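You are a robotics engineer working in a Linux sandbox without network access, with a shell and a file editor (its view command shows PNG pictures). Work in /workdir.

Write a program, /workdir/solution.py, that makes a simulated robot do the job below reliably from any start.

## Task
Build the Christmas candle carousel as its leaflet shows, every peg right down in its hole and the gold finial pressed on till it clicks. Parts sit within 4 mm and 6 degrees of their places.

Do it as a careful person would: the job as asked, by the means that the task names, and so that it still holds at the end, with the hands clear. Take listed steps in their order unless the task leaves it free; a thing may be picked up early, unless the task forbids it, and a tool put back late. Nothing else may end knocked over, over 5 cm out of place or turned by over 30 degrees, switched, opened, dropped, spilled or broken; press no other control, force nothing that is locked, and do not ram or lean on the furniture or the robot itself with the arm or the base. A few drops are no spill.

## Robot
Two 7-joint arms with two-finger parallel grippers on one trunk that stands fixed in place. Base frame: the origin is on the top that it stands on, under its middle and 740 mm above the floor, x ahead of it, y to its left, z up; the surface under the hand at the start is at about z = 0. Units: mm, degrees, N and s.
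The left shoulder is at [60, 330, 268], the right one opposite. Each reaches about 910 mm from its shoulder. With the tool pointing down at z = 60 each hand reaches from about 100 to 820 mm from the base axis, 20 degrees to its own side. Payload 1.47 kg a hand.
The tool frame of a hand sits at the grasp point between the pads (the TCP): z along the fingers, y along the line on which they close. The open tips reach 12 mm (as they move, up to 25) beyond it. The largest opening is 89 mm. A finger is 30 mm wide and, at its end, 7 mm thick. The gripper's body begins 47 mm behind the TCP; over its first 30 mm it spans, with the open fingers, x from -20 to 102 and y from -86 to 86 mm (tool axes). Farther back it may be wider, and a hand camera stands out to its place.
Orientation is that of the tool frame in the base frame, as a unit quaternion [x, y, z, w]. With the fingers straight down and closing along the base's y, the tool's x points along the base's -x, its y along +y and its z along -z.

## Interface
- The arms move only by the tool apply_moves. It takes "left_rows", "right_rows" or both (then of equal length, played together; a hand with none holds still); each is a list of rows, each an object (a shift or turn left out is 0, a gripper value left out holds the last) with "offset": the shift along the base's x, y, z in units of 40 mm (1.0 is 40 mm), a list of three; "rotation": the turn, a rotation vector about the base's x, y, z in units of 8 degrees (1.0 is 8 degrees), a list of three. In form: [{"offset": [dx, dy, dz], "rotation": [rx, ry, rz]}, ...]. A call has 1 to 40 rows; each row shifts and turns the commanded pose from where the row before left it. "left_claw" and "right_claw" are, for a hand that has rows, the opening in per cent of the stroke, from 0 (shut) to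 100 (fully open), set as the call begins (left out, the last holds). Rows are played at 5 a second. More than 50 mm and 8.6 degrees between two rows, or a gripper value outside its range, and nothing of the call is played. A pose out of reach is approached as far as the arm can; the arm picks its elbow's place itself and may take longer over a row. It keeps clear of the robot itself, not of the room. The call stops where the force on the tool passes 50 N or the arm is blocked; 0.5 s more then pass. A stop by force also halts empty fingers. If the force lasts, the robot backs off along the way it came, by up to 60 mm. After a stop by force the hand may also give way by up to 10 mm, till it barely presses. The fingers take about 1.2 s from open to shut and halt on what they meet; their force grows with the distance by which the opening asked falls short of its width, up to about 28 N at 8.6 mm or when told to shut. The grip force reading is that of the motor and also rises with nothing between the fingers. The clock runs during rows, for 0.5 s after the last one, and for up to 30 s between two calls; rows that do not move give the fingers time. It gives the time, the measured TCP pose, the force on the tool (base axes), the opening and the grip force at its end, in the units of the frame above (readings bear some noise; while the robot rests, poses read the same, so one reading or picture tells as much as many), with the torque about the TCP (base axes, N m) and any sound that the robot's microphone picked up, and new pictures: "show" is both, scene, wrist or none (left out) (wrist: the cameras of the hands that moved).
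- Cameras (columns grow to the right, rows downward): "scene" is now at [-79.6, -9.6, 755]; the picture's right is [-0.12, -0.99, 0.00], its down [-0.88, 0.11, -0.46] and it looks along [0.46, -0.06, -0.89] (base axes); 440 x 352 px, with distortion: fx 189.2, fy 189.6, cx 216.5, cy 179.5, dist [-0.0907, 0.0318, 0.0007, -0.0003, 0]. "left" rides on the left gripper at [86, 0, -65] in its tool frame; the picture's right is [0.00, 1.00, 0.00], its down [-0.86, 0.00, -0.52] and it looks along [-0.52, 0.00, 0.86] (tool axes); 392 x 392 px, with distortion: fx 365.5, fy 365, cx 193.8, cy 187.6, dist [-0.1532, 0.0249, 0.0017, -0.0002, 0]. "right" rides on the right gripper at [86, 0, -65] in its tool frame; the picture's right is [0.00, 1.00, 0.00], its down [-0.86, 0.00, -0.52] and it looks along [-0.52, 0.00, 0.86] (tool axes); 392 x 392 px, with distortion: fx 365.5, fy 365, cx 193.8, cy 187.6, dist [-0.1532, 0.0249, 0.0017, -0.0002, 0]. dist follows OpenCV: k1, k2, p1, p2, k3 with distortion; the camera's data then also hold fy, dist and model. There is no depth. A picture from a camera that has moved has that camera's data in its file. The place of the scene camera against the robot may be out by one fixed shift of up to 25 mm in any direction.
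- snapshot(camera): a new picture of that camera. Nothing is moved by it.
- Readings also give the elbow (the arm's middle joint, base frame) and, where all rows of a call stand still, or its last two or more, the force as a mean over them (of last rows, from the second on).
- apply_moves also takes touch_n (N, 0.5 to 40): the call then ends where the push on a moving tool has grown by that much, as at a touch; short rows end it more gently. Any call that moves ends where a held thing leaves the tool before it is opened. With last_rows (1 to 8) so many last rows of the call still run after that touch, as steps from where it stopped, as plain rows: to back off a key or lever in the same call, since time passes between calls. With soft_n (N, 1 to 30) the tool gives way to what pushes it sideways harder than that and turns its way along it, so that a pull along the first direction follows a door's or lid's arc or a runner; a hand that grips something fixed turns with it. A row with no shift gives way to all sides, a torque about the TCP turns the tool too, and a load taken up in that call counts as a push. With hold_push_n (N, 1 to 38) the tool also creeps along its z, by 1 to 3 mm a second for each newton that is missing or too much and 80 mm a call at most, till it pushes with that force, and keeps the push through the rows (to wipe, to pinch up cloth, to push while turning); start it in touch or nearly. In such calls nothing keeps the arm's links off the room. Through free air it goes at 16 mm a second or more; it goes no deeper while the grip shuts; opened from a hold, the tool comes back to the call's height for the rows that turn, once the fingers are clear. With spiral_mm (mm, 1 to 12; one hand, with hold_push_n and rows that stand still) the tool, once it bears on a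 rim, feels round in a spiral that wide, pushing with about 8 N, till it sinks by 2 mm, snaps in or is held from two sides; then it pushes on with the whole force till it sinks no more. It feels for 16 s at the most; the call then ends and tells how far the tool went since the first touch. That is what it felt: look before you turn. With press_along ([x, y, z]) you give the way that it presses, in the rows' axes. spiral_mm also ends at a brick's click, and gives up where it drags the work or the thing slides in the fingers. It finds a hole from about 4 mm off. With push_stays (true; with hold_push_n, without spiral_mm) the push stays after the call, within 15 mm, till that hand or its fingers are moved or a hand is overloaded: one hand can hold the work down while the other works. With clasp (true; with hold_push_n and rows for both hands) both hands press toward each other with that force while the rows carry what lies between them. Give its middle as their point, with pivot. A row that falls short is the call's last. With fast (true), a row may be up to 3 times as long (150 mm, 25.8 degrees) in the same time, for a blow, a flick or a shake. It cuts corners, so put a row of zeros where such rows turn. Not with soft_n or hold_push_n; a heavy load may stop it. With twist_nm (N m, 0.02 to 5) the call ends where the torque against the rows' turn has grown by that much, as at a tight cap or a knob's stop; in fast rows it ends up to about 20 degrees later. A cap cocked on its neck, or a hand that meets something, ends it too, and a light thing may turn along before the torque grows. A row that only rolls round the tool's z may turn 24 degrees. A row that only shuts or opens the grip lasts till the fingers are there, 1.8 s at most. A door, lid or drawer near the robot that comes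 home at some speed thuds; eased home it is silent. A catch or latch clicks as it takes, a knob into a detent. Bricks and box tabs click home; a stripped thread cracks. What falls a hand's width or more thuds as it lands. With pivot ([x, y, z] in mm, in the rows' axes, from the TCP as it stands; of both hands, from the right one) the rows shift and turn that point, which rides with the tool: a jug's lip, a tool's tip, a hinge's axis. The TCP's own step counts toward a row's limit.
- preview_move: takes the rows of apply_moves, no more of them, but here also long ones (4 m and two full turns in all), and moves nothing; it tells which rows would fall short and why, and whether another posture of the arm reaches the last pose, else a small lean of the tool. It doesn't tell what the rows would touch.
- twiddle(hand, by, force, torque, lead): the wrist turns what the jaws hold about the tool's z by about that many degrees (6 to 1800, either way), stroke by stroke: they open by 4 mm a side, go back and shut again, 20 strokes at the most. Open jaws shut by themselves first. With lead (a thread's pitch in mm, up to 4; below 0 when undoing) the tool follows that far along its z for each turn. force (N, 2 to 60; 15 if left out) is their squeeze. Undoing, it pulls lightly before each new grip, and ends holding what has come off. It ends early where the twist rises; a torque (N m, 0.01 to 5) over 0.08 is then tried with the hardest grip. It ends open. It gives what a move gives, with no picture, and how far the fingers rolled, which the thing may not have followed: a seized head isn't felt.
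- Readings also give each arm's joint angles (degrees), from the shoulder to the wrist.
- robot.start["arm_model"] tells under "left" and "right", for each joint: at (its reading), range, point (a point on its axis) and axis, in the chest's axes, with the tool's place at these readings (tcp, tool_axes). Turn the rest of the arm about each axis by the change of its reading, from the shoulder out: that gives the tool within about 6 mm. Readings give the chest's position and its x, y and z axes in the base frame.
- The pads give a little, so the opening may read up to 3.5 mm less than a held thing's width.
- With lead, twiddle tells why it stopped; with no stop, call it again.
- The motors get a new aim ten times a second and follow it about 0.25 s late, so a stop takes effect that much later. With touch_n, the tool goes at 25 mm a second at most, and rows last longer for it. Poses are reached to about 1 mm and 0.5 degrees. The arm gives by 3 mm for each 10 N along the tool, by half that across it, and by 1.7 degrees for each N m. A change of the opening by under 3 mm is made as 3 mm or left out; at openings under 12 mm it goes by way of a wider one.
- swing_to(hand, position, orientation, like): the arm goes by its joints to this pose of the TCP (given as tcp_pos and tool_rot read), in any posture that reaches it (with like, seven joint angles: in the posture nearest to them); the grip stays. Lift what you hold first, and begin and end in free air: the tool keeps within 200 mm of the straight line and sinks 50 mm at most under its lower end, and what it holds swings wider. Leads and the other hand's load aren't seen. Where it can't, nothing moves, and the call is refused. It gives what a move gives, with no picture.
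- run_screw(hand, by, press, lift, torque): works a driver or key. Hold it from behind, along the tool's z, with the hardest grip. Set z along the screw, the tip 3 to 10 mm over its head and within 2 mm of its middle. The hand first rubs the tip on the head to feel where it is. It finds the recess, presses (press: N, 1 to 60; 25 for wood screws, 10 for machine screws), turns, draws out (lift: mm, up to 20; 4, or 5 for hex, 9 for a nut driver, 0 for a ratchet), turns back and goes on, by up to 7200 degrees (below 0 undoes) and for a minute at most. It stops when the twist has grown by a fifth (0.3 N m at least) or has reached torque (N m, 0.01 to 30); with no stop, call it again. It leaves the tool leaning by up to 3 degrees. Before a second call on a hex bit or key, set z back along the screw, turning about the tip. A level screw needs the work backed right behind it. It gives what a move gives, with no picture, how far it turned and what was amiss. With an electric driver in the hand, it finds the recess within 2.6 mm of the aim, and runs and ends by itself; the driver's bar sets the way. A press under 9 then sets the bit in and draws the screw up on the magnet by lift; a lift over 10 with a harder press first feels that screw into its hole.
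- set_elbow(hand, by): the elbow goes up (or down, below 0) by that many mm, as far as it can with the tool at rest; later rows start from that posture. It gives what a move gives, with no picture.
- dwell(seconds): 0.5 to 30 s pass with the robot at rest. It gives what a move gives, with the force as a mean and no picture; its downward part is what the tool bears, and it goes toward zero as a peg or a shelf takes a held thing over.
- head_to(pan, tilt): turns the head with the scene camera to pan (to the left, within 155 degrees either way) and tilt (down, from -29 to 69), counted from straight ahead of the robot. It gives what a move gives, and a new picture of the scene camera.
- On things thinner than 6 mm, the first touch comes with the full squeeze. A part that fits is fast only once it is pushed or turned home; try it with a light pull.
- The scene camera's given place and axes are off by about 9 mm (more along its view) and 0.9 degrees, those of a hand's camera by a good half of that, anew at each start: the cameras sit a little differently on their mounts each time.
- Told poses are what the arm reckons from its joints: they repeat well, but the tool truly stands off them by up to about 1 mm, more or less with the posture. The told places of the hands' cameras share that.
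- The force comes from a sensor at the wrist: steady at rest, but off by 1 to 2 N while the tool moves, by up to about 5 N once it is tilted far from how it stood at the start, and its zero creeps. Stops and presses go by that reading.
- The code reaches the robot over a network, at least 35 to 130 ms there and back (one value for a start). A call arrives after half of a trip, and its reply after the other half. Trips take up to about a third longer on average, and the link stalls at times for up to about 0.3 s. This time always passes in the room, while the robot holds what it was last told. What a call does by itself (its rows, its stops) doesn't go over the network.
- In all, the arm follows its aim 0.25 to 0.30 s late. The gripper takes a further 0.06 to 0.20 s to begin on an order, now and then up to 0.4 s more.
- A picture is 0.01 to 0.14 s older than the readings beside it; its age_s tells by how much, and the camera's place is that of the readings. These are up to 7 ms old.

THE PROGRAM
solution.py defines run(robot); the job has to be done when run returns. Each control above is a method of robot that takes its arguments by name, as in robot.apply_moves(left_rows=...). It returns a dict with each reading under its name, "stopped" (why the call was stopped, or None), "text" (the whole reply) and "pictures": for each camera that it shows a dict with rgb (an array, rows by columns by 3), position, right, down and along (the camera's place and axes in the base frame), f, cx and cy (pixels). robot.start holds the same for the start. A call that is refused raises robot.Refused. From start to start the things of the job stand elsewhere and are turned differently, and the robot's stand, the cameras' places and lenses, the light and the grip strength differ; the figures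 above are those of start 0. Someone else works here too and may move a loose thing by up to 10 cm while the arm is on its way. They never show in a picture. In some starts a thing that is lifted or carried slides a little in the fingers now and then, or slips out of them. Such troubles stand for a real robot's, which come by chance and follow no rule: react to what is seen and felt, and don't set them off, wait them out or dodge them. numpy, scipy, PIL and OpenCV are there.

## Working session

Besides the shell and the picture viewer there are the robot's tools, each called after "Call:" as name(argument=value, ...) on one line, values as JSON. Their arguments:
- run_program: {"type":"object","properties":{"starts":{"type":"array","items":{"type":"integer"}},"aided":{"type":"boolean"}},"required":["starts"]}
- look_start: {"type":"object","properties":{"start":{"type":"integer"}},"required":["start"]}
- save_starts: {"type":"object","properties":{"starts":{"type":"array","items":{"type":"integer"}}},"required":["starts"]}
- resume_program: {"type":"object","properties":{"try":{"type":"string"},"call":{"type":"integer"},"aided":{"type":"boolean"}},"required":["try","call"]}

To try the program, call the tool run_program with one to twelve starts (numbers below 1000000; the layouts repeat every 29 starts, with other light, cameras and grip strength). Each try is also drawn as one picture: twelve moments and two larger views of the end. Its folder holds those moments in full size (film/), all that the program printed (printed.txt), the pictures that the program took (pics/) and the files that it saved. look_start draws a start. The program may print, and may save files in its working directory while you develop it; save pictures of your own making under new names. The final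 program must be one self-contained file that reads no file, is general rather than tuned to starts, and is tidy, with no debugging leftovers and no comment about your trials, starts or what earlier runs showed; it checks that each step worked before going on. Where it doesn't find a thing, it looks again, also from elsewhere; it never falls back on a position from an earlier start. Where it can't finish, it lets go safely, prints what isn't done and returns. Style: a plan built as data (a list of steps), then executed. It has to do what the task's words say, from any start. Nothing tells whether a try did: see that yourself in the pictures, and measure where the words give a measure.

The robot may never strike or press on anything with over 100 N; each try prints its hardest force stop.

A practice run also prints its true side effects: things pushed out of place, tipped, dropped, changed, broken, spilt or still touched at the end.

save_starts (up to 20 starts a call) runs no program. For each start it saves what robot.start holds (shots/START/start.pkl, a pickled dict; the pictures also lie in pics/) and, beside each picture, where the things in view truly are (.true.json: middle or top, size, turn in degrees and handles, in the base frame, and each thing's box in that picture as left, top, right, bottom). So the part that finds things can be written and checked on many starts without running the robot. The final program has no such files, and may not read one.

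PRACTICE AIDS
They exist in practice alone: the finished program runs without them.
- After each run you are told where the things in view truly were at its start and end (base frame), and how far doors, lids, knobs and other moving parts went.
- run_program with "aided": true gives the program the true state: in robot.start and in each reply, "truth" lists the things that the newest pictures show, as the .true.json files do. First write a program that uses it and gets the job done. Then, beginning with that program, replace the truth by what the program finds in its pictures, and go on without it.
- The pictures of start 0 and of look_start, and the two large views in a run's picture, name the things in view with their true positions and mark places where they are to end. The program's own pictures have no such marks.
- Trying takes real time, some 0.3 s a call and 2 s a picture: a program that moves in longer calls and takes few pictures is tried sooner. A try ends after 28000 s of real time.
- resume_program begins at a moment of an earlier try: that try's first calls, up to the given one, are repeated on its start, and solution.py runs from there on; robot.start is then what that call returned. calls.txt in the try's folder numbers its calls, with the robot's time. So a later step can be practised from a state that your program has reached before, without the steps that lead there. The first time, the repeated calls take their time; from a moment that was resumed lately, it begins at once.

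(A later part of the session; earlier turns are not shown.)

```bash
cd /workdir && cat src/80_builder.py
```

```text
# ---------------------------------------------------------------- building

PATIENCE = 16
PROUD = 1.4
# Roll and pitch in which a vane may be laid down, with a cost. From the cheap ones it comes to rest with its peg down.
VANE_LAYS = {(-28, 12): 0, (-15, 11): 0.3, (0, 8): 0.8, (20, 4): 2, (35, 1): 3, (-82, -6): 12, (-100, -6): 13, (150, 0): 16}
# Where the fingertips press on a part, their opening, and the most force. They straddle the finial's spike.
PRESSES = {FINIAL: ((0, 0, 36), 8, 41), VANE: ((11, 0, 13), 0, 5)}


class Builder:
    """Carries out the steps of a plan."""

    def __init__(self, robot, plan):
        self.plan, self.bench = plan, Bench()
        self.crew = Crew(robot, self.bench)
        self.troubles = (Trouble, robot.Refused)
        self.actions = {Clear: self.clear, Insert: self.add_part, Press: self.press_home, Turn: self.line_up}
        self.inspected, self.clicked, self.passed, self.goes = {}, set(), set(), Counter()
        self.surveys = self.pushes = 0
        self.at_carousel = self.finished = False

    def left_of(self, step):
        if isinstance(step, Insert):
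            return step.count - len(self.bench.built(step.shape))
        if isinstance(step, Press):
            return self.clicked.isdisjoint(self.bench.built(step.shape))
        return step not in self.passed

    def build(self):
        """Works till the carousel has been seen complete, or till many goes in a row have added nothing to it."""
        chore, fewest, idle = self.crew.rise, np.inf, 0
        while not self.finished and idle < PATIENCE:
            try:
                chore()
                chore, idle = self.proceed, idle + 1
            except self.troubles as trouble:
                print(trouble)
                chore, idle = self.recover, idle + (chore == self.recover)
            left = sum(self.left_of(step) for step in self.plan)
            if left < fewest:
                fewest, idle = left, 0
                for arm in self.crew.arms:
                    arm.tried.clear()

    def proceed(self):
        """Goes on with the first step that isn't done. Clearing and lining up don't hold up the rest for long."""
        steps = [step for step in self.plan
                 if self.left_of(step) and not (isinstance(step, (Clear, Turn)) and self.goes[step] >= 6)]
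        if not self.crew.surveyed:
            self.crew.first_survey()
        elif steps:
            self.advance(steps[0])
        else:
            self.finished = self.audit()

    def advance(self, step):
        """Does the next thing that the step needs, once nothing else is in a hand or lies loose on the carousel."""
        wanted = step.shape if isinstance(step, Insert) else None
        strays = [thing for thing in self.crew.held or self.bench.strays() if thing.shape is not wanted]
        self.goes[step] += 1
        if strays:
            self.put_aside(strays[0])
        else:
            self.actions[type(step)](step)

    def clear(self, step):
        base, = self.bench.of(BASE)
        room, parts = Thing(envelope(step.radius), base.pose), self.bench.of(*PARTS)
        spaces = [self.crew.space(arm, parts, [REST], [room]) for arm in self.crew.arms]
        for thing in self.bench.loose(*step.shapes):
            if norm(thing.centre - base.centre) < 300 and not any(can_take(space, thing, 50) for space in spaces):
                self.make_sure_of(thing)
                if self.relay(thing, turning_grasps) or self.relay(thing, makeshift_grasps):
                    return
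        self.passed.add(step)

    def add_part(self, step):
        """Takes a part and seats it, or lays it down so that it can be taken better."""
        things = self.crew.held or self.parts(step.shape)
        if self.crew.held and self.pushes >= 2 and self.relay(things[0], turning_grasps):
            return
        for (to_seat, to_turn), thing in product([(firm_grasps, turning_grasps), (makeshift_grasps,) * 2], things):
            self.make_sure_of(thing)
            if self.fit_in(thing, step, to_seat) or self.turn_over(thing) or self.relay(thing, to_turn):
                return
        if not self.crew.held:
            self.relocate(thing)
        self.put_aside(*self.crew.held or self.bench.neighbours(thing))

    def recover(self):
        """Brings the hands into free air, looks for what has been dropped, and checks what may have been jolted."""
        dropped = [arm.lost for arm in self.crew.arms if arm.lost]
        for thing in dropped:
            self.bench.write_off(thing)
        for arm in sorted(self.crew.arms, key=lambda one: bool(one.held)):
            arm.lost = None
            with suppress(*self.troubles):
                self.crew.withdraw(arm)
        for thing in dropped:
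            self.relocate(thing)
        if self.at_carousel:
            self.at_carousel = False
            self.audit()

    def leave(self):
        """Lays down what is still in a hand, and takes the arms to their rests."""
        for _ in range(3):
            with suppress(*self.troubles):
                for arm in self.crew.arms:
                    self.crew.withdraw(arm)
                for thing in self.crew.held:
                    self.put_aside(thing)
                return self.crew.park(*self.crew.arms)

    # ------------------------------------------------------------ choosing

    def parts(self, shape):
        """The loose parts of a shape. First come those that lie on something, then those that stand in a holder."""
        if not self.bench.loose(shape):
            self.look_again()
        if not self.bench.loose(shape):
            self.bench.dropped.add(shape)
            raise Trouble(f"no {shape.name} is to be seen")
        return sorted(self.bench.loose(shape),
                      key=lambda one: -one.merit - (0.3 if one.home else 0.6 if one.cloud[:, 2].min() > 10 else 0))

    def make_sure_of(self, thing):
        """Has a close look at a part that lies or is in doubt, before a grasp is chosen for it."""
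        doubtful = thing.merit < SURE or not thing.home and thing.pose[2, 2] < 0.99
        if doubtful and thing not in self.inspected and thing not in self.crew.held:
            there, self.inspected[thing] = self.crew.inspect(thing)
            if not there:
                self.relocate(thing)
                raise Trouble(f"the {thing.shape.name} wasn't where it had been")

    def choose(self, thing, goals, above, grasps):
        """The best transfer of the thing to one of the goals, by the hand that holds it or else by either; or None."""
        holders, best = [arm for arm in self.crew.arms if arm.held], None
        choice = [Grasp(inv(arm.grip), arm.opening, 0) for arm in holders] or grasps(thing)
        shorts = (0, 2.5, 5) if thing.shape in (TREE, TOADSTOOL) or holders else (0,)
        for arm in (holders or self.crew.arms) if choice and goals else ():
            space = self.crew.space(arm, [thing], [REST])
            best = best_transfer(space, thing, choice, goals, above, shorts, best.cost if best else np.inf) or best
        return best

    def free_spots(self, thing):
        """The three places on the mat with the most room for a thing. Tall things need a wider berth."""
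        points = np.vstack([other.cloud for other in self.bench.obstacles + self.bench.reserved if other is not thing])
        spots = np.array([spot for spot in product(range(120, 520, 20), range(-520, 600, 20))
                          if -400 < spot[1] - self.bench.middle < 470], float)
        room = np.minimum(cKDTree(points[:, :2]).query(spots)[0], thing.shape.radius + 60)
        room += np.minimum(cKDTree(points[points[:, 2] > 70, :2]).query(spots)[0], 200) / 4
        room -= norm(spots - thing.centre[:2], axis=1) / 50
        for _ in range(3):
            yield spots[room.argmax()]
            room[norm(spots - spots[room.argmax()], axis=1) < 100] = -np.inf

    def free_places(self, thing, anyhow=False):
        """Poses on the mat in which the thing may be laid down, each after a cost for how well it can be taken again."""
        shape, goals = thing.shape, []
        spaces = [self.crew.space(arm, [thing], [REST], self.bench.reserved) for arm in self.crew.arms]
        lays = [(3 * k, rest, rest) for k, rest in enumerate(rests(shape))]
        if shape is VANE:
            lays = [(cost, turn("y", pitch) @ turn("x", roll), rests(VANE)[0]) for (roll, pitch), cost in VANE_LAYS.items()]
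        if anyhow:
            lays.append((25, pose(axes=thing.pose[:3, :3]), rests(shape)[-1]))
        for (rank, spot), yaw, (cost, attitude, rest) in product(enumerate(self.free_spots(thing)), range(0, 360, 30), lays):
            place, laid = shift(*spot) @ turn("z", yaw), shape.standing(attitude)
            resting = Thing(shape, place @ rest)
            if spaces[0].gap(resting.cloud) > 15:
                cost += rank + min(10, *(unhandiness(space, resting) for space in spaces))
                goals.append((cost, place @ shift(*-moved(laid, shape.centre)[:2]) @ laid))
        return goals

    # ------------------------------------------------------------ looking again

    def look_again(self):
        self.surveys += 1
        self.crew.survey((40, -40, 0)[self.surveys % 3])

    def relocate(self, thing):
        """Looks for a thing that isn't where it was, first round that place and then everywhere."""
        self.bench.write_off(thing)
        self.bench.review(self.crew.look_round(thing.centre), self.crew.held, SURE)
        if self.bench.missing(thing.shape):
            self.look_again()

    def find_anew(self, thing):
        """Looks how a thing has come to rest."""
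        _, views = self.crew.inspect(thing)
        self.bench.forget(thing)
        before = self.bench.of(thing.shape)
        self.bench.search(thing.shape, views, SURE)
        self.inspected.update({new: views for new in self.bench.of(thing.shape) if new not in before})
        if self.bench.of(thing.shape) == before:
            self.relocate(thing)

    def audit(self):
        """Looks the carousel over, and looks for the parts that have fallen out of it. Tells whether none has."""
        base, = self.bench.of(BASE)
        views = self.crew.look_at_carousel()
        if not self.bench.register(self.bench.built(BASE, *ROTORS), views):
            self.bench.follow_base(base, self.crew.look_round(base.centre))
        fallen = self.bench.fallen(views)
        for part in fallen:
            self.bench.write_off(part)
        for part in fallen:
            if self.bench.missing(part.shape):
                self.relocate(part)
        for crown in self.bench.built(CROWN):
            if len(self.bench.built(PILLAR)) < 3 and not self.bench.riders(crown):
                crown.home = None
        return not fallen

    # ------------------------------------------------------------ taking and laying down

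    def take(self, transfer, lift):
        arm = transfer.arm
        if not arm.held:
            self.get_hold(transfer, lift)
            self.note_held(arm, transfer.thing, transfer.grasp)
            in_a_hole = transfer.thing.shape in RODS and transfer.thing.pose[2, 2] > 0.7
            arm.glide(shift(*20 * (transfer.thing.pose[:3, 2] if in_a_hole else UP)) @ arm.tool, 4)
            arm.glide(shift(z=lift - 20) @ arm.tool, 15)

    def note_held(self, arm, thing, grasp):
        thing.home, arm.held, arm.grip, self.pushes = None, thing, inv(grasp.frame), 0

    def get_hold(self, transfer, lift):
        arm, thing, grasp = transfer.arm, transfer.thing, transfer.grasp
        tool = thing.pose @ grasp.frame
        arm.tried.append(tool)
        self.crew.park(arm.other)
        self.crew.open(arm, min(STROKE, grasp.width + 2 * transfer.take_clearance))
        self.crew.go(arm, [tool @ shift(z=-BACK_OFF), tool, shift(z=lift) @ tool])
        self.last_look(arm, thing)
        self.shut_on(arm, thing, grasp)

    def shut_on(self, arm, thing, grasp):
        """Feels its way to the grasp from just before it, and checks that the fingers shut on the thing."""
        tool, opening = thing.pose @ grasp.frame, arm.opening
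        arm.glide(tool @ shift(z=-BACK_OFF + 10), 10)
        touched = arm.glide(tool @ shift(z=-12), 5, touch_n=4) or arm.glide(tool, 3, touch_n=3)
        reached = apart(arm.tool, tool)[0] < (2.5 if touched else 5)
        if touched:
            arm.glide(arm.tool @ shift(z=-1.6))
        if reached:
            arm.set_opening(0)
        if not reached or not -6 < arm.opening - grasp.width < 3:
            arm.set_opening(opening)
            arm.glide(tool @ shift(z=-BACK_OFF), 8)
            thing.merit = LIKELY
            raise Trouble(f"the fingers didn't {'shut on' if reached else 'get round'} the {thing.shape.name}")

    def turn_over(self, thing):
        """Takes a vane by its peg and passes it to the other hand. Tells whether there was a way to."""
        if thing.shape is not VANE:
            return False
        if not self.crew.held:
            transfer = self.choose(thing, [(0, shift(z=20 + HOVER) @ thing.pose)], 20 + HOVER, peg_grasps)
            if transfer:
                self.take(transfer, 20 + HOVER)
                self.turn_over(thing)
            return bool(transfer)
        hands = Handover(self.crew)
        grasp = hands.meet()
        if grasp:
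            self.shut_on(hands.taker, thing, grasp)
            hands.giver.let_go(6)
            self.note_held(hands.taker, thing, grasp)
            hands.giver.glide(hands.giver.tool @ shift(z=-BACK_OFF), 6)
        return bool(grasp)

    def last_look(self, arm, thing):
        """Measures a thing with the hand that is about to take it."""
        planned, view, earlier = thing.pose, arm.look(), self.inspected.pop(thing, [])
        if self.bench.in_sight(thing, [view]):
            if not self.crew.confirm(thing, [view]):
                self.relocate(thing)
                raise Trouble(f"the {thing.shape.name} wasn't where it had been")
            if max(apart(planned, thing.pose)) > 9:
                thing.merit = LIKELY
                raise Trouble(f"the {thing.shape.name} has shifted")
            if earlier:
                self.bench.align([thing], earlier)
                self.crew.confirm(thing, [view] + earlier)

    def lay_down(self, transfer):
        arm, thing = transfer.arm, transfer.thing
        tool = transfer.goal @ inv(arm.grip)
        self.crew.go(arm, [shift(z=20 + HOVER) @ tool, tool, tool @ shift(z=-BACK_OFF)])
        if not arm.glide(shift(z=12) @ tool, 5, touch_n=4):
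            arm.glide(shift(z=transfer.short) @ tool, 2, touch_n=1.5)
        arm.let_go(transfer.leave_clearance)
        arm.glide(arm.tool @ shift(z=-BACK_OFF), 6)
        self.find_anew(thing)

    def relay(self, thing, grasps, anyhow=False):
        """Moves the thing to a free place on the mat. Tells whether there was a way to."""
        transfer = self.choose(thing, self.free_places(thing, anyhow), 20 + HOVER, grasps)
        if transfer:
            self.take(transfer, 20 + HOVER)
            self.lay_down(transfer)
        return bool(transfer)

    def put_aside(self, *things):
        """Gets one of the things out of the way, the first that can be taken."""
        for grasps, thing in product((turning_grasps, makeshift_grasps), things):
            self.make_sure_of(thing)
            if self.relay(thing, grasps, anyhow=True):
                return
        self.look_again()
        raise Trouble("no hand has room for the next move")

    # ------------------------------------------------------------ work on the carousel

    def fit_in(self, thing, step, grasps):
        """Takes the thing to a free seat, and sets it in if it hasn't slid on the way. Tells whether there was a way."""
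        parent, = self.bench.built(step.parent)
        seats = [(0, parent.pose @ seat @ turn("z", spin))
                 for seat in self.bench.free_seats(step) for spin in range(0, 360, step.shape.period or 15)]
        transfer = self.choose(thing, seats, step.entry + HOVER, grasps)
        if transfer:
            self.take(transfer, step.entry + HOVER)
            seating = Seating(self.crew, transfer, step)
            if seating.approach():
                self.seat(seating)
        return bool(transfer)

    def seat(self, seating):
        """Sets a part in and checks it. A vane doesn't sink by its weight, so one that stands proud is pressed down."""
        part, clicks = seating.part, seating.arm.clicks
        self.at_carousel, self.pushes = True, self.pushes + 1
        seating.insert()
        felt = seating.height
        if seating.arm.clicks > clicks:
            self.clicked.add(part)
        seating.release()
        right = seating.looks_right()
        if part.shape is VANE and max(felt, off_its_hole(part)[2, 3]) > PROUD:
            self.press_on(part)
            right = seating.looks_right()
        if not right:
            raise Trouble(f"the carousel looks wrong after setting the {part.shape.name}")
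        self.at_carousel = False

    def line_up(self, step):
        """Takes hold of a part that sits in the one to be turned, and leads it round."""
        rotor, = self.bench.built(step.shape)
        if max(apart(rotor.pose, self.bench.lined_up(rotor))) < step.within:
            return self.passed.add(step)
        transfers = [self.choose(handle, [(0, handle.pose)], 10, firm_grasps) for handle in self.bench.built(*step.handles)]
        if not any(transfers):
            raise Trouble(f"no hand can get at the {rotor.shape.name}")
        transfer = min(filter(None, transfers), key=lambda one: one.cost)
        arm, self.at_carousel = transfer.arm, True
        self.get_hold(transfer, 10)
        try:
            for _ in range(3):
                seen = self.bench.register([rotor], [arm.look()])
                distance, angle = apart(rotor.pose, self.bench.lined_up(rotor))
                if not seen or distance > 5 or max(distance, angle) < 0.6 * step.within:
                    break
                arm.glide(self.bench.lined_up(rotor) @ inv(rotor.pose) @ arm.tool, 1.5, touch_n=3)
        finally:
            arm.let_go(transfer.take_clearance)
        arm.glide(arm.tool @ shift(z=-BACK_OFF), 6)
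        self.at_carousel = not self.bench.register([rotor], [arm.look()])
        if self.at_carousel:
            raise Trouble(f"the {rotor.shape.name} isn't as it was")
        if abs(self.bench.twist(rotor)) < step.within:
            self.passed.add(step)

    def press_home(self, step):
        part, = self.bench.built(step.shape)
        self.at_carousel = True
        if not self.press_on(part):
            raise Trouble(f"the {part.shape.name} didn't click")
        self.at_carousel = False

    def presser(self, part):
        """The arm and the tool pose that are handiest for pressing on a part."""
        (spot, opening, _), ways = PRESSES[part.shape], []
        for arm in self.crew.arms:
            space = self.crew.space(arm, [part], [REST])
            for spin in range(0, 360, 30):
                tool = part.pose @ shift(*spot) @ turn("z", spin) @ DOWN @ shift(z=-fingertip(opening))
                gap = space.box_gaps(tool, gripper_boxes(opening, opening), 5).min()
                if gap > 2:
                    ways.append((awkwardness(arm, tool, opening) + apart(arm.tool, tool)[1] / 180 - gap / 2, space, tool))
        for _, space, tool in sorted(ways, key=lambda way: way[0]):
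            if space.postures([shift(z=BACK_OFF) @ tool, tool]):
                return space.arm, tool
        raise Trouble(f"no hand can get over the {part.shape.name}")

    def press_on(self, part):
        """Presses a part that sits on its seat down from above. Tells whether it has clicked."""
        (spot, opening, force), (arm, tool) = PRESSES[part.shape], self.presser(part)
        arm.tried.append(tool)
        self.crew.open(arm, opening)
        self.crew.go(arm, [shift(z=BACK_OFF) @ tool, tool])
        planned = part.pose
        self.bench.refit(part, [arm.look()], (1.5, 1.5, 0.3, 0.3, 0.3, 0.01))
        tool = shift(*moved(part.pose, spot) - moved(planned, spot)) @ tool
        arm.glide(shift(z=18) @ tool, 8)
        arm.settle(shift(z=15) @ tool, 0.6)
        arm.glide(shift(z=-4) @ tool, 2, touch_n=3)
        if apart(arm.tool, tool)[0] < LET_GO_BELOW[part.shape] and arm.press(force):
            self.clicked.add(part)
        arm.glide(shift(z=BACK_OFF) @ tool, 6)
        return part in self.clicked


def run(robot):
    builder = Builder(robot, PLAN)
    builder.build()
    builder.leave()
    undone = [str(step) for step in PLAN if builder.left_of(step)] + ["the last check"] * (not builder.finished)
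    print("not done: " + ", ".join(undone) if undone else "the carousel is built")
```

```bash
cd /workdir && cat src/35_finding.py src/37_tumbled.py
```

```text
# ---------------------------------------------------------------- finding things

# Ranges of log(red / green) and log(green / blue), counted from the mat's own.
COLOURS = {"walnut": ((0.2, 0.6), (-0.1, 0.22)), "wood": ((0.21, 0.5), (0.11, 0.55)),
           "pine": ((0.17, 0.38), (0.05, 0.3)), "red": ((0.6, 3.0), (-0.4, 0.4)),
           "gold": ((0.12, 0.8), (0.36, 3.0)), "green": ((-3.0, -0.2), (0.12, 3.0)),
           "white": ((0.08, 0.3), (-0.08, 0.18)), "paper": ((0.07, 0.9), (-0.15, 0.5))}
LIKELY, SURE, GOOD = 0.38, 0.5, 0.62
RODS = (PILLAR, CANDLE, SPINDLE)


def chroma(view):
    logs = np.log(np.maximum(cv2.GaussianBlur(view.image, (0, 0), 0.8), 0) + 4)
    return logs[..., :2] - logs[..., 1:]


def mat_tint(view):
    """The commonest greenish colour of the picture."""
    colours = chroma(view)[view.valid]
    counts, reds, blues = np.histogram2d(*colours.T, bins=30, range=((-0.32, -0.02), (0.0, 0.3)))
    row, column = np.unravel_index(cv2.GaussianBlur(counts, (0, 0), 1).argmax(), counts.shape)
    return np.median(colours[norm(colours - (reds[row], blues[column]), axis=1) < 0.05], axis=0)


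@lru_cache(maxsize=48)
def coloured(view, colour):
    """From 0 to 1, how surely each pixel has the colour."""
    low, high = np.array(COLOURS[colour], np.float32).T
    relative = chroma(view) - view.tint
    inside = np.minimum(relative - low, high - relative).min(2)
    return np.float32(np.clip(0.5 + inside / 0.06, 0, 1) * (view.image.max(2) > 25))


def stencil(view, things, grown=0):
    mask = np.zeros(view.valid.shape, np.uint8)
    for thing in things:
        if moved(inv(view.pose), thing.centre)[2] > 30:
            for _, flat in view.silhouettes(thing.shape, thing.pose):
                cv2.fillConvexPoly(mask, flat.round().astype(np.int32), 1)
    return cv2.dilate(mask, np.ones((2 * grown + 1,) * 2)) > 0


def known_edges(view, things):
    """Where the picture has edges of these things."""
    mask = np.zeros(view.valid.shape, np.uint8)
    for thing in things:
        if moved(inv(view.pose), thing.centre)[2] > 30:
            points, normals = outline(view, thing.shape, thing.pose, [other for other in things if other is not thing])
            strokes = view.pixels(points)[:, None] + (normals[:, ::-1] * (1, -1))[:, None] * [[-2], [2]]
            cv2.polylines(mask, list(np.int32(strokes.round())), False, 1, 4)
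    return mask > 0


def likeness(thing, views, others, trust=0.2):
    """From 0 to 1, how well the views bear out that the thing is at its pose. Edges of a wrong colour count by trust."""
    others = [other for other in others if other is not thing]
    body = thing.shape.solids[0]
    core = moved(thing.pose, body.centre + np.vstack([(body.points - body.centre) * share for share in (0.4, 0.75)]))
    total = weight = 0.0
    for view in views:
        edges, count = edge_support(view, thing, others)
        if count:
            shown = core[view.shows(core, others)]
            colour = sampled(coloured(view, body.colour), view.pixels(shown)[None]).mean() if len(shown) else 0.5
            total, weight = total + count * edges * min(1.0, trust + 1.2 * colour), weight + count
    return total / max(weight, 20)


@lru_cache(maxsize=None)
def rests(shape):
    """The ways in which a shape comes to lie on a level top, with its middle over the origin."""
    if shape is VANE:
        found = [shape.resting(turn("x", roll), (42, 0, 7)) for roll in (-30, -85, 150)] + [shape.standing(np.eye(4))]
    elif shape in RODS:
        found = [shape.resting(turn("y", 90))]
    elif shape in (TREE, TOADSTOOL, FINIAL):
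        found = [np.eye(4), shape.resting(turn("y", 90))]
    else:
        found = [np.eye(4)]
    return [shift(*-moved(rest, shape.centre)[:2]) @ rest for rest in found]


def template(view, shape, frame, zoom, half):
    """A pattern that answers to the shape's edges in one layer and to its colour in the other."""
    middle = view.pixels(shape.centre, frame)
    mask = np.zeros((4 * half + 2,) * 2, np.uint8)
    for _, flat in view.silhouettes(shape, frame):
        cv2.fillConvexPoly(mask, np.int32(((flat - middle) * zoom + half + 0.25) * 32), 255, shift=4)
    mask = np.float32(cv2.resize(mask, None, fx=0.5, fy=0.5, interpolation=cv2.INTER_AREA)) / 255
    return np.dstack([mask / (np.hypot(*np.gradient(mask)).sum() + 1), 0.5 * mask / (mask.sum() + 1)])


def proposals(view, shape, height, allowed):
    """Resting poses at this height that match the allowed part of the picture, each with its merit."""
    member = coloured(view, shape.colour) * (allowed & view.valid)
    size = shape.radius * view.scale_at(view.point_at(view.middle, height))
    zoom = min(1.0, 24 / size)
    small = cv2.warpAffine(cv2.GaussianBlur(np.dstack([member * view.image.max(2), member]), (0, 0), 0.9 / zoom),
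                           np.array([(zoom, 0, 0), (0, zoom, 0)]), np.int32(view.size * zoom))
    down, right = np.gradient(small[..., 0])
    strength = np.hypot(down, right) + 6
    small[..., 0] = -np.gradient(down / strength, axis=0) - np.gradient(right / strength, axis=1)
    spots = np.argwhere(small[..., 1] > 0.5)[:, ::-1]
    cells, found = spots // 64 @ (1, 100), []
    for cell in np.unique(cells):
        group = spots[cells == cell]
        for rest in rests(shape) if len(group) > 5 else ():
            level = height + moved(rest, shape.centre)[2]
            place = view.point_at(group.mean(0) / zoom, level)
            half = int(min(1.3 * shape.radius * view.scale_at(place) * zoom, 70)) + 2
            low, high = group.min(0), group.max(0) + 2 * half + 1
            window = np.pad(small, ((half, half), (half, half), (0, 0)))[low[1]:high[1], low[0]:high[0]]
            for yaw in np.arange(0, max(shape.period if rest[2, 2] > 0.999 else 360, 1), 10):
                attitude = turn("z", yaw) @ rest
                pattern = template(view, shape, shift(*place[:2], height) @ attitude, zoom, half)
                _, merit, _, at = cv2.minMaxLoc(cv2.matchTemplate(window, pattern, cv2.TM_CCORR))
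                found.append((merit, shift(*view.point_at((low + at) / zoom, level)[:2], height) @ attitude))
    return found


def distinct(shape, ranked, count):
    """The best few poses that differ from each other, and no more than four at one place."""
    chosen = []
    for _, frame in sorted(ranked, key=lambda entry: -entry[0]):
        new = Thing(shape, frame)
        close = [old for old in chosen if norm(old.centre - new.centre) < 0.3 * shape.radius + 10]
        if len(close) < 4 and all(apart(nearest_twin(shape, frame, old.pose), old.pose)[1] > 15 for old in close):
            chosen.append(new)
            if len(chosen) == count:
                break
    return chosen


def overlapping(one, other):
    if norm(one.centre - other.centre) > one.shape.radius + other.shape.radius:
        return False
    points = moved(inv(other.pose), one.cloud[::3])
    depth = np.min([solid.depth_of(points) for solid in other.shape.solids], axis=0)
    return (depth < (6 if one.shape is other.shape else -3)).mean() > 0.35


def candidates(shape, views, known, count, within, supports=()):
    """Fitted guesses at things of a shape that lie on the mat or on the supports, at places that pass the test."""
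    ranked = []
    for view, support in product(views, [None, *supports]):
        below = [support, support.home] if support else []
        allowed = ~stencil(view, [thing for thing in known if thing not in below] + view.in_front, 2)
        if support:
            allowed &= stencil(view, [support], int(shape.radius * view.scale_at(support.centre)))
        for merit, frame in proposals(view, shape, support.deck if support else 0.0, allowed):
            centre = moved(frame, shape.centre)
            if merit > 0.4 and within(centre) and (not support or norm((support.cloud - centre)[:, :2], axis=1).min() < 15):
                ranked.append((merit, frame))
    things = distinct(shape, ranked, count)
    for thing in things:
        for share in (1.0, 1.0, 0.4):
            thing.pose = fitted(thing, views, share * looseness(thing, 2 + 0.05 * shape.radius), known)
    return things


def leaflet_guesses(views, known):
    """Fitted guesses at the leaflet, which is too big for one picture: its face is paper, and the ground round it isn't."""
    face = [(106 * up, y, 290 * up) for up in (0.04, 0.15, 0.3, 0.45) for y in np.linspace(-200, 200, 11)]
    round_it = [(-12, y, 0) for y in np.linspace(-200, 200, 22)]
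    round_it += [(106 * up, y, 290 * up) for up in np.linspace(0, 0.3, 5) for y in (-225, 225)]
    frames = [shift(x, y) @ turn("z", yaw) for x, y, yaw in product(range(400, 660, 10), range(-500, 600, 12), range(-8, 9, 4))]
    points, merits = np.array([moved(frame, face + round_it) for frame in frames]), 0
    for view in views:
        paper = (2 * coloured(view, "paper") - 1) * (view.valid & ~stencil(view, known + view.in_front, 2))
        merits += sampled(paper, view.pixels(points)) @ np.repeat((1, -1), (len(face), len(round_it)))
    guesses = [Thing(LEAFLET, frames[k]) for k in np.argsort(-merits)[:40:5]]
    for guess, share in product(guesses, (1.0, 1.0, 0.4)):
        guess.pose = fitted(guess, views, share * looseness(guess, 12), known)
    return guesses


def looseness(thing, sideways):
    """How far a loose thing may be from its pose: what stands on its foot neither tilts nor rises."""
    lean = 0.5 if thing.pose[2, 2] > 0.998 and thing.shape is not VANE else 6
    return np.array([sideways, sideways, min(lean, sideways), lean, lean, 5])


def best_spin(thing, views, known):
    """The pose of a round or many-sided thing, turned so that its holes fit."""
    tries = [Thing(thing.shape, thing.pose @ turn("z", spin)) for spin in range(0, thing.shape.period, 12)]
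    others = [other for other in known if other is not thing]
    for one in tries:
        one.pose = fitted(one, views, (1, 1, 0.3, 0.3, 0.3, 5), others, one.pose)
    return max(tries, key=lambda one: likeness(one, views, others)).pose


def slid_along(thing, views, others):
    """The thing's pose. A rod's is slid to where its ends fit best, which its long edges don't tell."""
    if thing.shape not in RODS:
        return thing.pose
    merits = {by: likeness(Thing(thing.shape, thing.pose @ shift(z=by)), views, others, 0.7) for by in range(-36, 37, 3)}
    return thing.pose @ shift(z=max(merits, key=lambda by: merits[by] - 0.012 * abs(by) ** 0.5))


def double(thing, found, views):
    """Whether the pictures of things already found account for the thing."""
    masks = [(stencil(view, [thing]) & view.valid, stencil(view, found, 1)) for view in views]
    return sum((new & old).sum() for new, old in masks) > 0.75 * sum(new.sum() for new, _ in masks)


def mirage(thing, views, known):
    """Whether most of the thing's outline lies on edges that belong to the known things beside it."""
    near = [other for other in known if norm(other.cloud - thing.centre, axis=1).min() < thing.shape.radius + 20]
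    borrowed = [known_edges(view, near)[tuple(np.int32(view.pixels(outline(view, thing.shape, thing.pose, known)[0])).T[::-1])]
                for view in views if view.shows(thing.cloud[::20], []).any()]
    return sum(one.sum() for one in borrowed) > 0.5 * sum(len(one) for one in borrowed)


def best_of(things, views, known, count):
    """The guesses that the views bear out best and that leave each other room. A guess's own merit is a handicap."""
    found = []
    for thing in things:
        thing.merit += likeness(thing, views, known)
    for thing in sorted(things, key=lambda one: -one.merit):
        if len(found) == count or thing.merit < LIKELY:
            break
        if any(overlapping(thing, old) for old in known + found) or double(thing, found, views) or mirage(thing, views, known):
            continue
        if thing.shape in (BASE, TURNTABLE, HUB):
            thing.pose = best_spin(thing, views, known)
        found.append(thing)
    return found


def holder_with_contents(shape, views, known, within):
    """A holder and the things that stand in its holes. They tell which block it is and which way round it stands."""
    blocks = sorted(candidates(shape, views, known, 12, within), key=lambda one: -likeness(one, views, known))
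    ways = []
    for place, half_turn in product(distinct(shape, [(-k, one.pose) for k, one in enumerate(blocks)], 4), (0, 180)):
        holder = Thing(shape, place.pose @ turn("z", half_turn))
        holder.pose = fitted(holder, views, (4, 4, 0.3, 0.3, 0.3, 1), known)
        things = [Thing(kind, holder.pose @ hole, holder)
                  for kind, (where, holes) in STORED.items() if where is shape for hole in holes]
        for thing in things:
            thing.pose = fitted(thing, views, (1.5, 1.5, 0.3, 1, 1, 3), known + [holder], thing.pose)
        things = [thing for thing in best_of(things, views, known + [holder], len(things)) if thing.merit > SURE]
        if things:
            holder.pose = shift(*np.median([(one.pose - in_its_hole(one))[:2, 3] for one in things], axis=0)) @ holder.pose
        holder.merit = likeness(holder, views, known + things)
        if holder.merit > LIKELY:
            ways.append([holder] + things)
    return max(ways, key=lambda way: sum(thing.merit for thing in way), default=[])


# ---------------------------------------------------------------- finding what has fallen, however it has landed

HEADINGS = 16


@lru_cache(maxsize=None)
def aspects(shape):
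    """Directions all round a shape, and its outline as seen from each of them: points and normals in its own frame."""
    frames = [pose(shape.centre, axes) @ shift(z=-420) for axes in Rotation.random(1200, random_state=0).as_matrix()]
    points, normals = [], []
    for frame in frames:
        at, away = outline(Camera(frame), shape, np.eye(4), [])
        some = np.linspace(0, len(at) - 1, 60).astype(int)
        points.append(at[some] - shape.centre)
        normals.append(away[some] @ frame[:3, :2].T)
    return cKDTree([frame[:3, 2] for frame in frames]), np.float32(points), np.float32(normals)


class Clues:
    """The edges in a view that no known thing accounts for and that have a shape's colour inside, by their headings."""

    def __init__(self, view, shape, known):
        self.view, self.shape, self.known = view, shape, known
        colour = np.max([coloured(view, solid.colour) for solid in shape.solids], axis=0)
        down, right = np.gradient(cv2.GaussianBlur(view.image, (0, 0), 0.7) @ OPPONENT.T, 0.5, axis=(0, 1))
        fresh, self.edges = ~known_edges(view, known), []
        self.open = view.valid & ~stencil(view, view.in_front, 2)
        for x, y in circle(1, corners=HEADINGS):
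            across, along = norm(x * right + y * down, axis=2) ** 2, norm(y * right - x * down, axis=2) ** 2
            inside = np.roll(colour, (round(2.5 * y), round(2.5 * x)), (0, 1))
            self.edges.append(np.float32(across / (across + 3 * along + 60) * (0.2 + 0.8 * inside) * (fresh & self.open)))
        busy = cv2.GaussianBlur(np.max(self.edges, axis=0), (0, 0), 4)
        self.area = 1e-6 + colour * self.open * np.minimum(1, np.where(stencil(view, known, 1), 0, 0.2) + 8 * busy ** 2)

    def spots(self, chance, count):
        """Random points in space that the view shows in the thing's colour."""
        rows, columns = np.unravel_index(chance.choice(self.area.size, count, p=(self.area / self.area.sum()).ravel()),
                                         self.area.shape)
        return self.view.point_at(np.c_[columns, rows], chance.exponential(40, count))

    def odds(self, points):
        """How much the view speaks for each point being part of the thing."""
        column, row = np.clip(self.view.pixels(points).round().astype(int), 0, self.view.size - 1).T
        return np.where(self.view.shows(points, self.known), 5 * self.area[row, column] + 0.05, 1)

    @lru_cache(maxsize=8)
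    def blurred(self, blur):
        grown = [cv2.dilate(edges, cv2.getStructuringElement(cv2.MORPH_ELLIPSE, (2 * int(blur) + 1,) * 2)) for edges in self.edges]
        return np.where(self.open, [cv2.GaussianBlur(edges, (0, 0), blur) for edges in grown], 0.25).ravel()

    def merits(self, centres, axes, blur):
        """How well the outline would lie on the edges, with the thing's middle at each centre and turned to these axes."""
        view, (directions, points, normals) = self.view, aspects(self.shape)
        nearest = directions.query(np.einsum("ni,nij->nj", unit(centres - view.pose[:3, 3]), axes))[1]
        turned = np.float32(axes.transpose(0, 2, 1) @ view.pose[:3, :3])
        seen, facing = points[nearest] @ turned + np.float32(moved(inv(view.pose), centres))[:, None], normals[nearest] @ turned
        flat = seen[..., :2] / np.maximum(seen[..., 2:], 5) * np.float32(view.focal) + np.float32(view.middle + 0.5)
        column, row = (np.clip(flat[..., k], 0, view.size[k] - 1).astype(int) for k in (0, 1))
        heading = np.round(np.arctan2(facing[..., 1], facing[..., 0]) * HEADINGS / 2 / np.pi).astype(int) % HEADINGS
        return self.blurred(blur)[(heading * view.size[1] + row) * view.size[0] + column].mean(1)


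def borne(thing, known):
    """Whether the thing is about in touch with the mat or with a known thing, and not sunk into the mat."""
    lowest = thing.cloud[:, 2].min()
    return lowest > -6 and (lowest < 8 or cKDTree(np.vstack([one.cloud for one in known])).query(thing.cloud)[0].min() < 10)


def tumbled(shape, views, known, within):
    """Fitted guesses at things of a shape in any attitude: random poses are sifted and scattered ever finer."""
    chance, clues = np.random.default_rng(), [Clues(view, shape, known) for view in views]
    spots = np.vstack([one.spots(chance, 50000) for one in clues])
    odds = np.prod([one.odds(spots) for one in clues], axis=0) * within(spots) + 1e-9
    axes = Rotation.random(60000, random_state=chance).as_matrix()
    centres = chance.choice(spots, len(axes), p=odds / odds.sum())
    centres -= np.einsum("nij,nj->ni", axes, chance.choice(shape.cloud, len(axes)) - shape.centre)
    for blur in (7, 6, 5, 4, 3, 2.5, 2, 1.5, 1.2):
        lowest = centres[:, 2] + (axes[:, 2] @ (shape.points - shape.centre).T).min(1)
        merits = np.mean([one.merits(centres, axes, blur) for one in clues], axis=0) + np.minimum(0, lowest + blur) / 100
        order = np.argsort(-merits)[:6000]
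        cells = np.c_[centres[order] / 15, axes[order, :, 2] * 2.5].round()
        best = order[np.sort(np.unique(cells, axis=0, return_index=True)[1])][:int(60 * blur)]
        ranked = [(merits[k], pose(centres[k], axes[k]) @ shift(*-shape.centre)) for k in best]
        parents = np.r_[best, chance.choice(best, 20000)]
        changes = chance.normal(size=(len(parents), 6)) * blur * (np.arange(len(parents)) >= len(best))[:, None]
        levers = np.sqrt(shape.cloud.var(0).sum() - shape.cloud.var(0))
        centres = centres[parents] + 0.8 * changes[:, :3]
        axes = axes[parents] @ Rotation.from_rotvec(changes[:, 3:] / levers).as_matrix()
    things = distinct(shape, ranked, 12)
    things += [Thing(shape, one.pose @ shift(*shape.centre) @ turn("x", 180) @ shift(*-shape.centre)) for one in things[:4]]
    for thing, spread in product(things, ((2, 2, 2, 4, 4, 4), (1, 1, 1, 2, 2, 2))):
        thing.pose = slid_along(thing, views, known)
        thing.pose = fitted(thing, views, spread, known)
        thing.merit = -0.02 - 0.04 * (thing.pose[2, 2] < -0.9)
    return [thing for thing in things if within(thing.centre) and borne(thing, known)]
```

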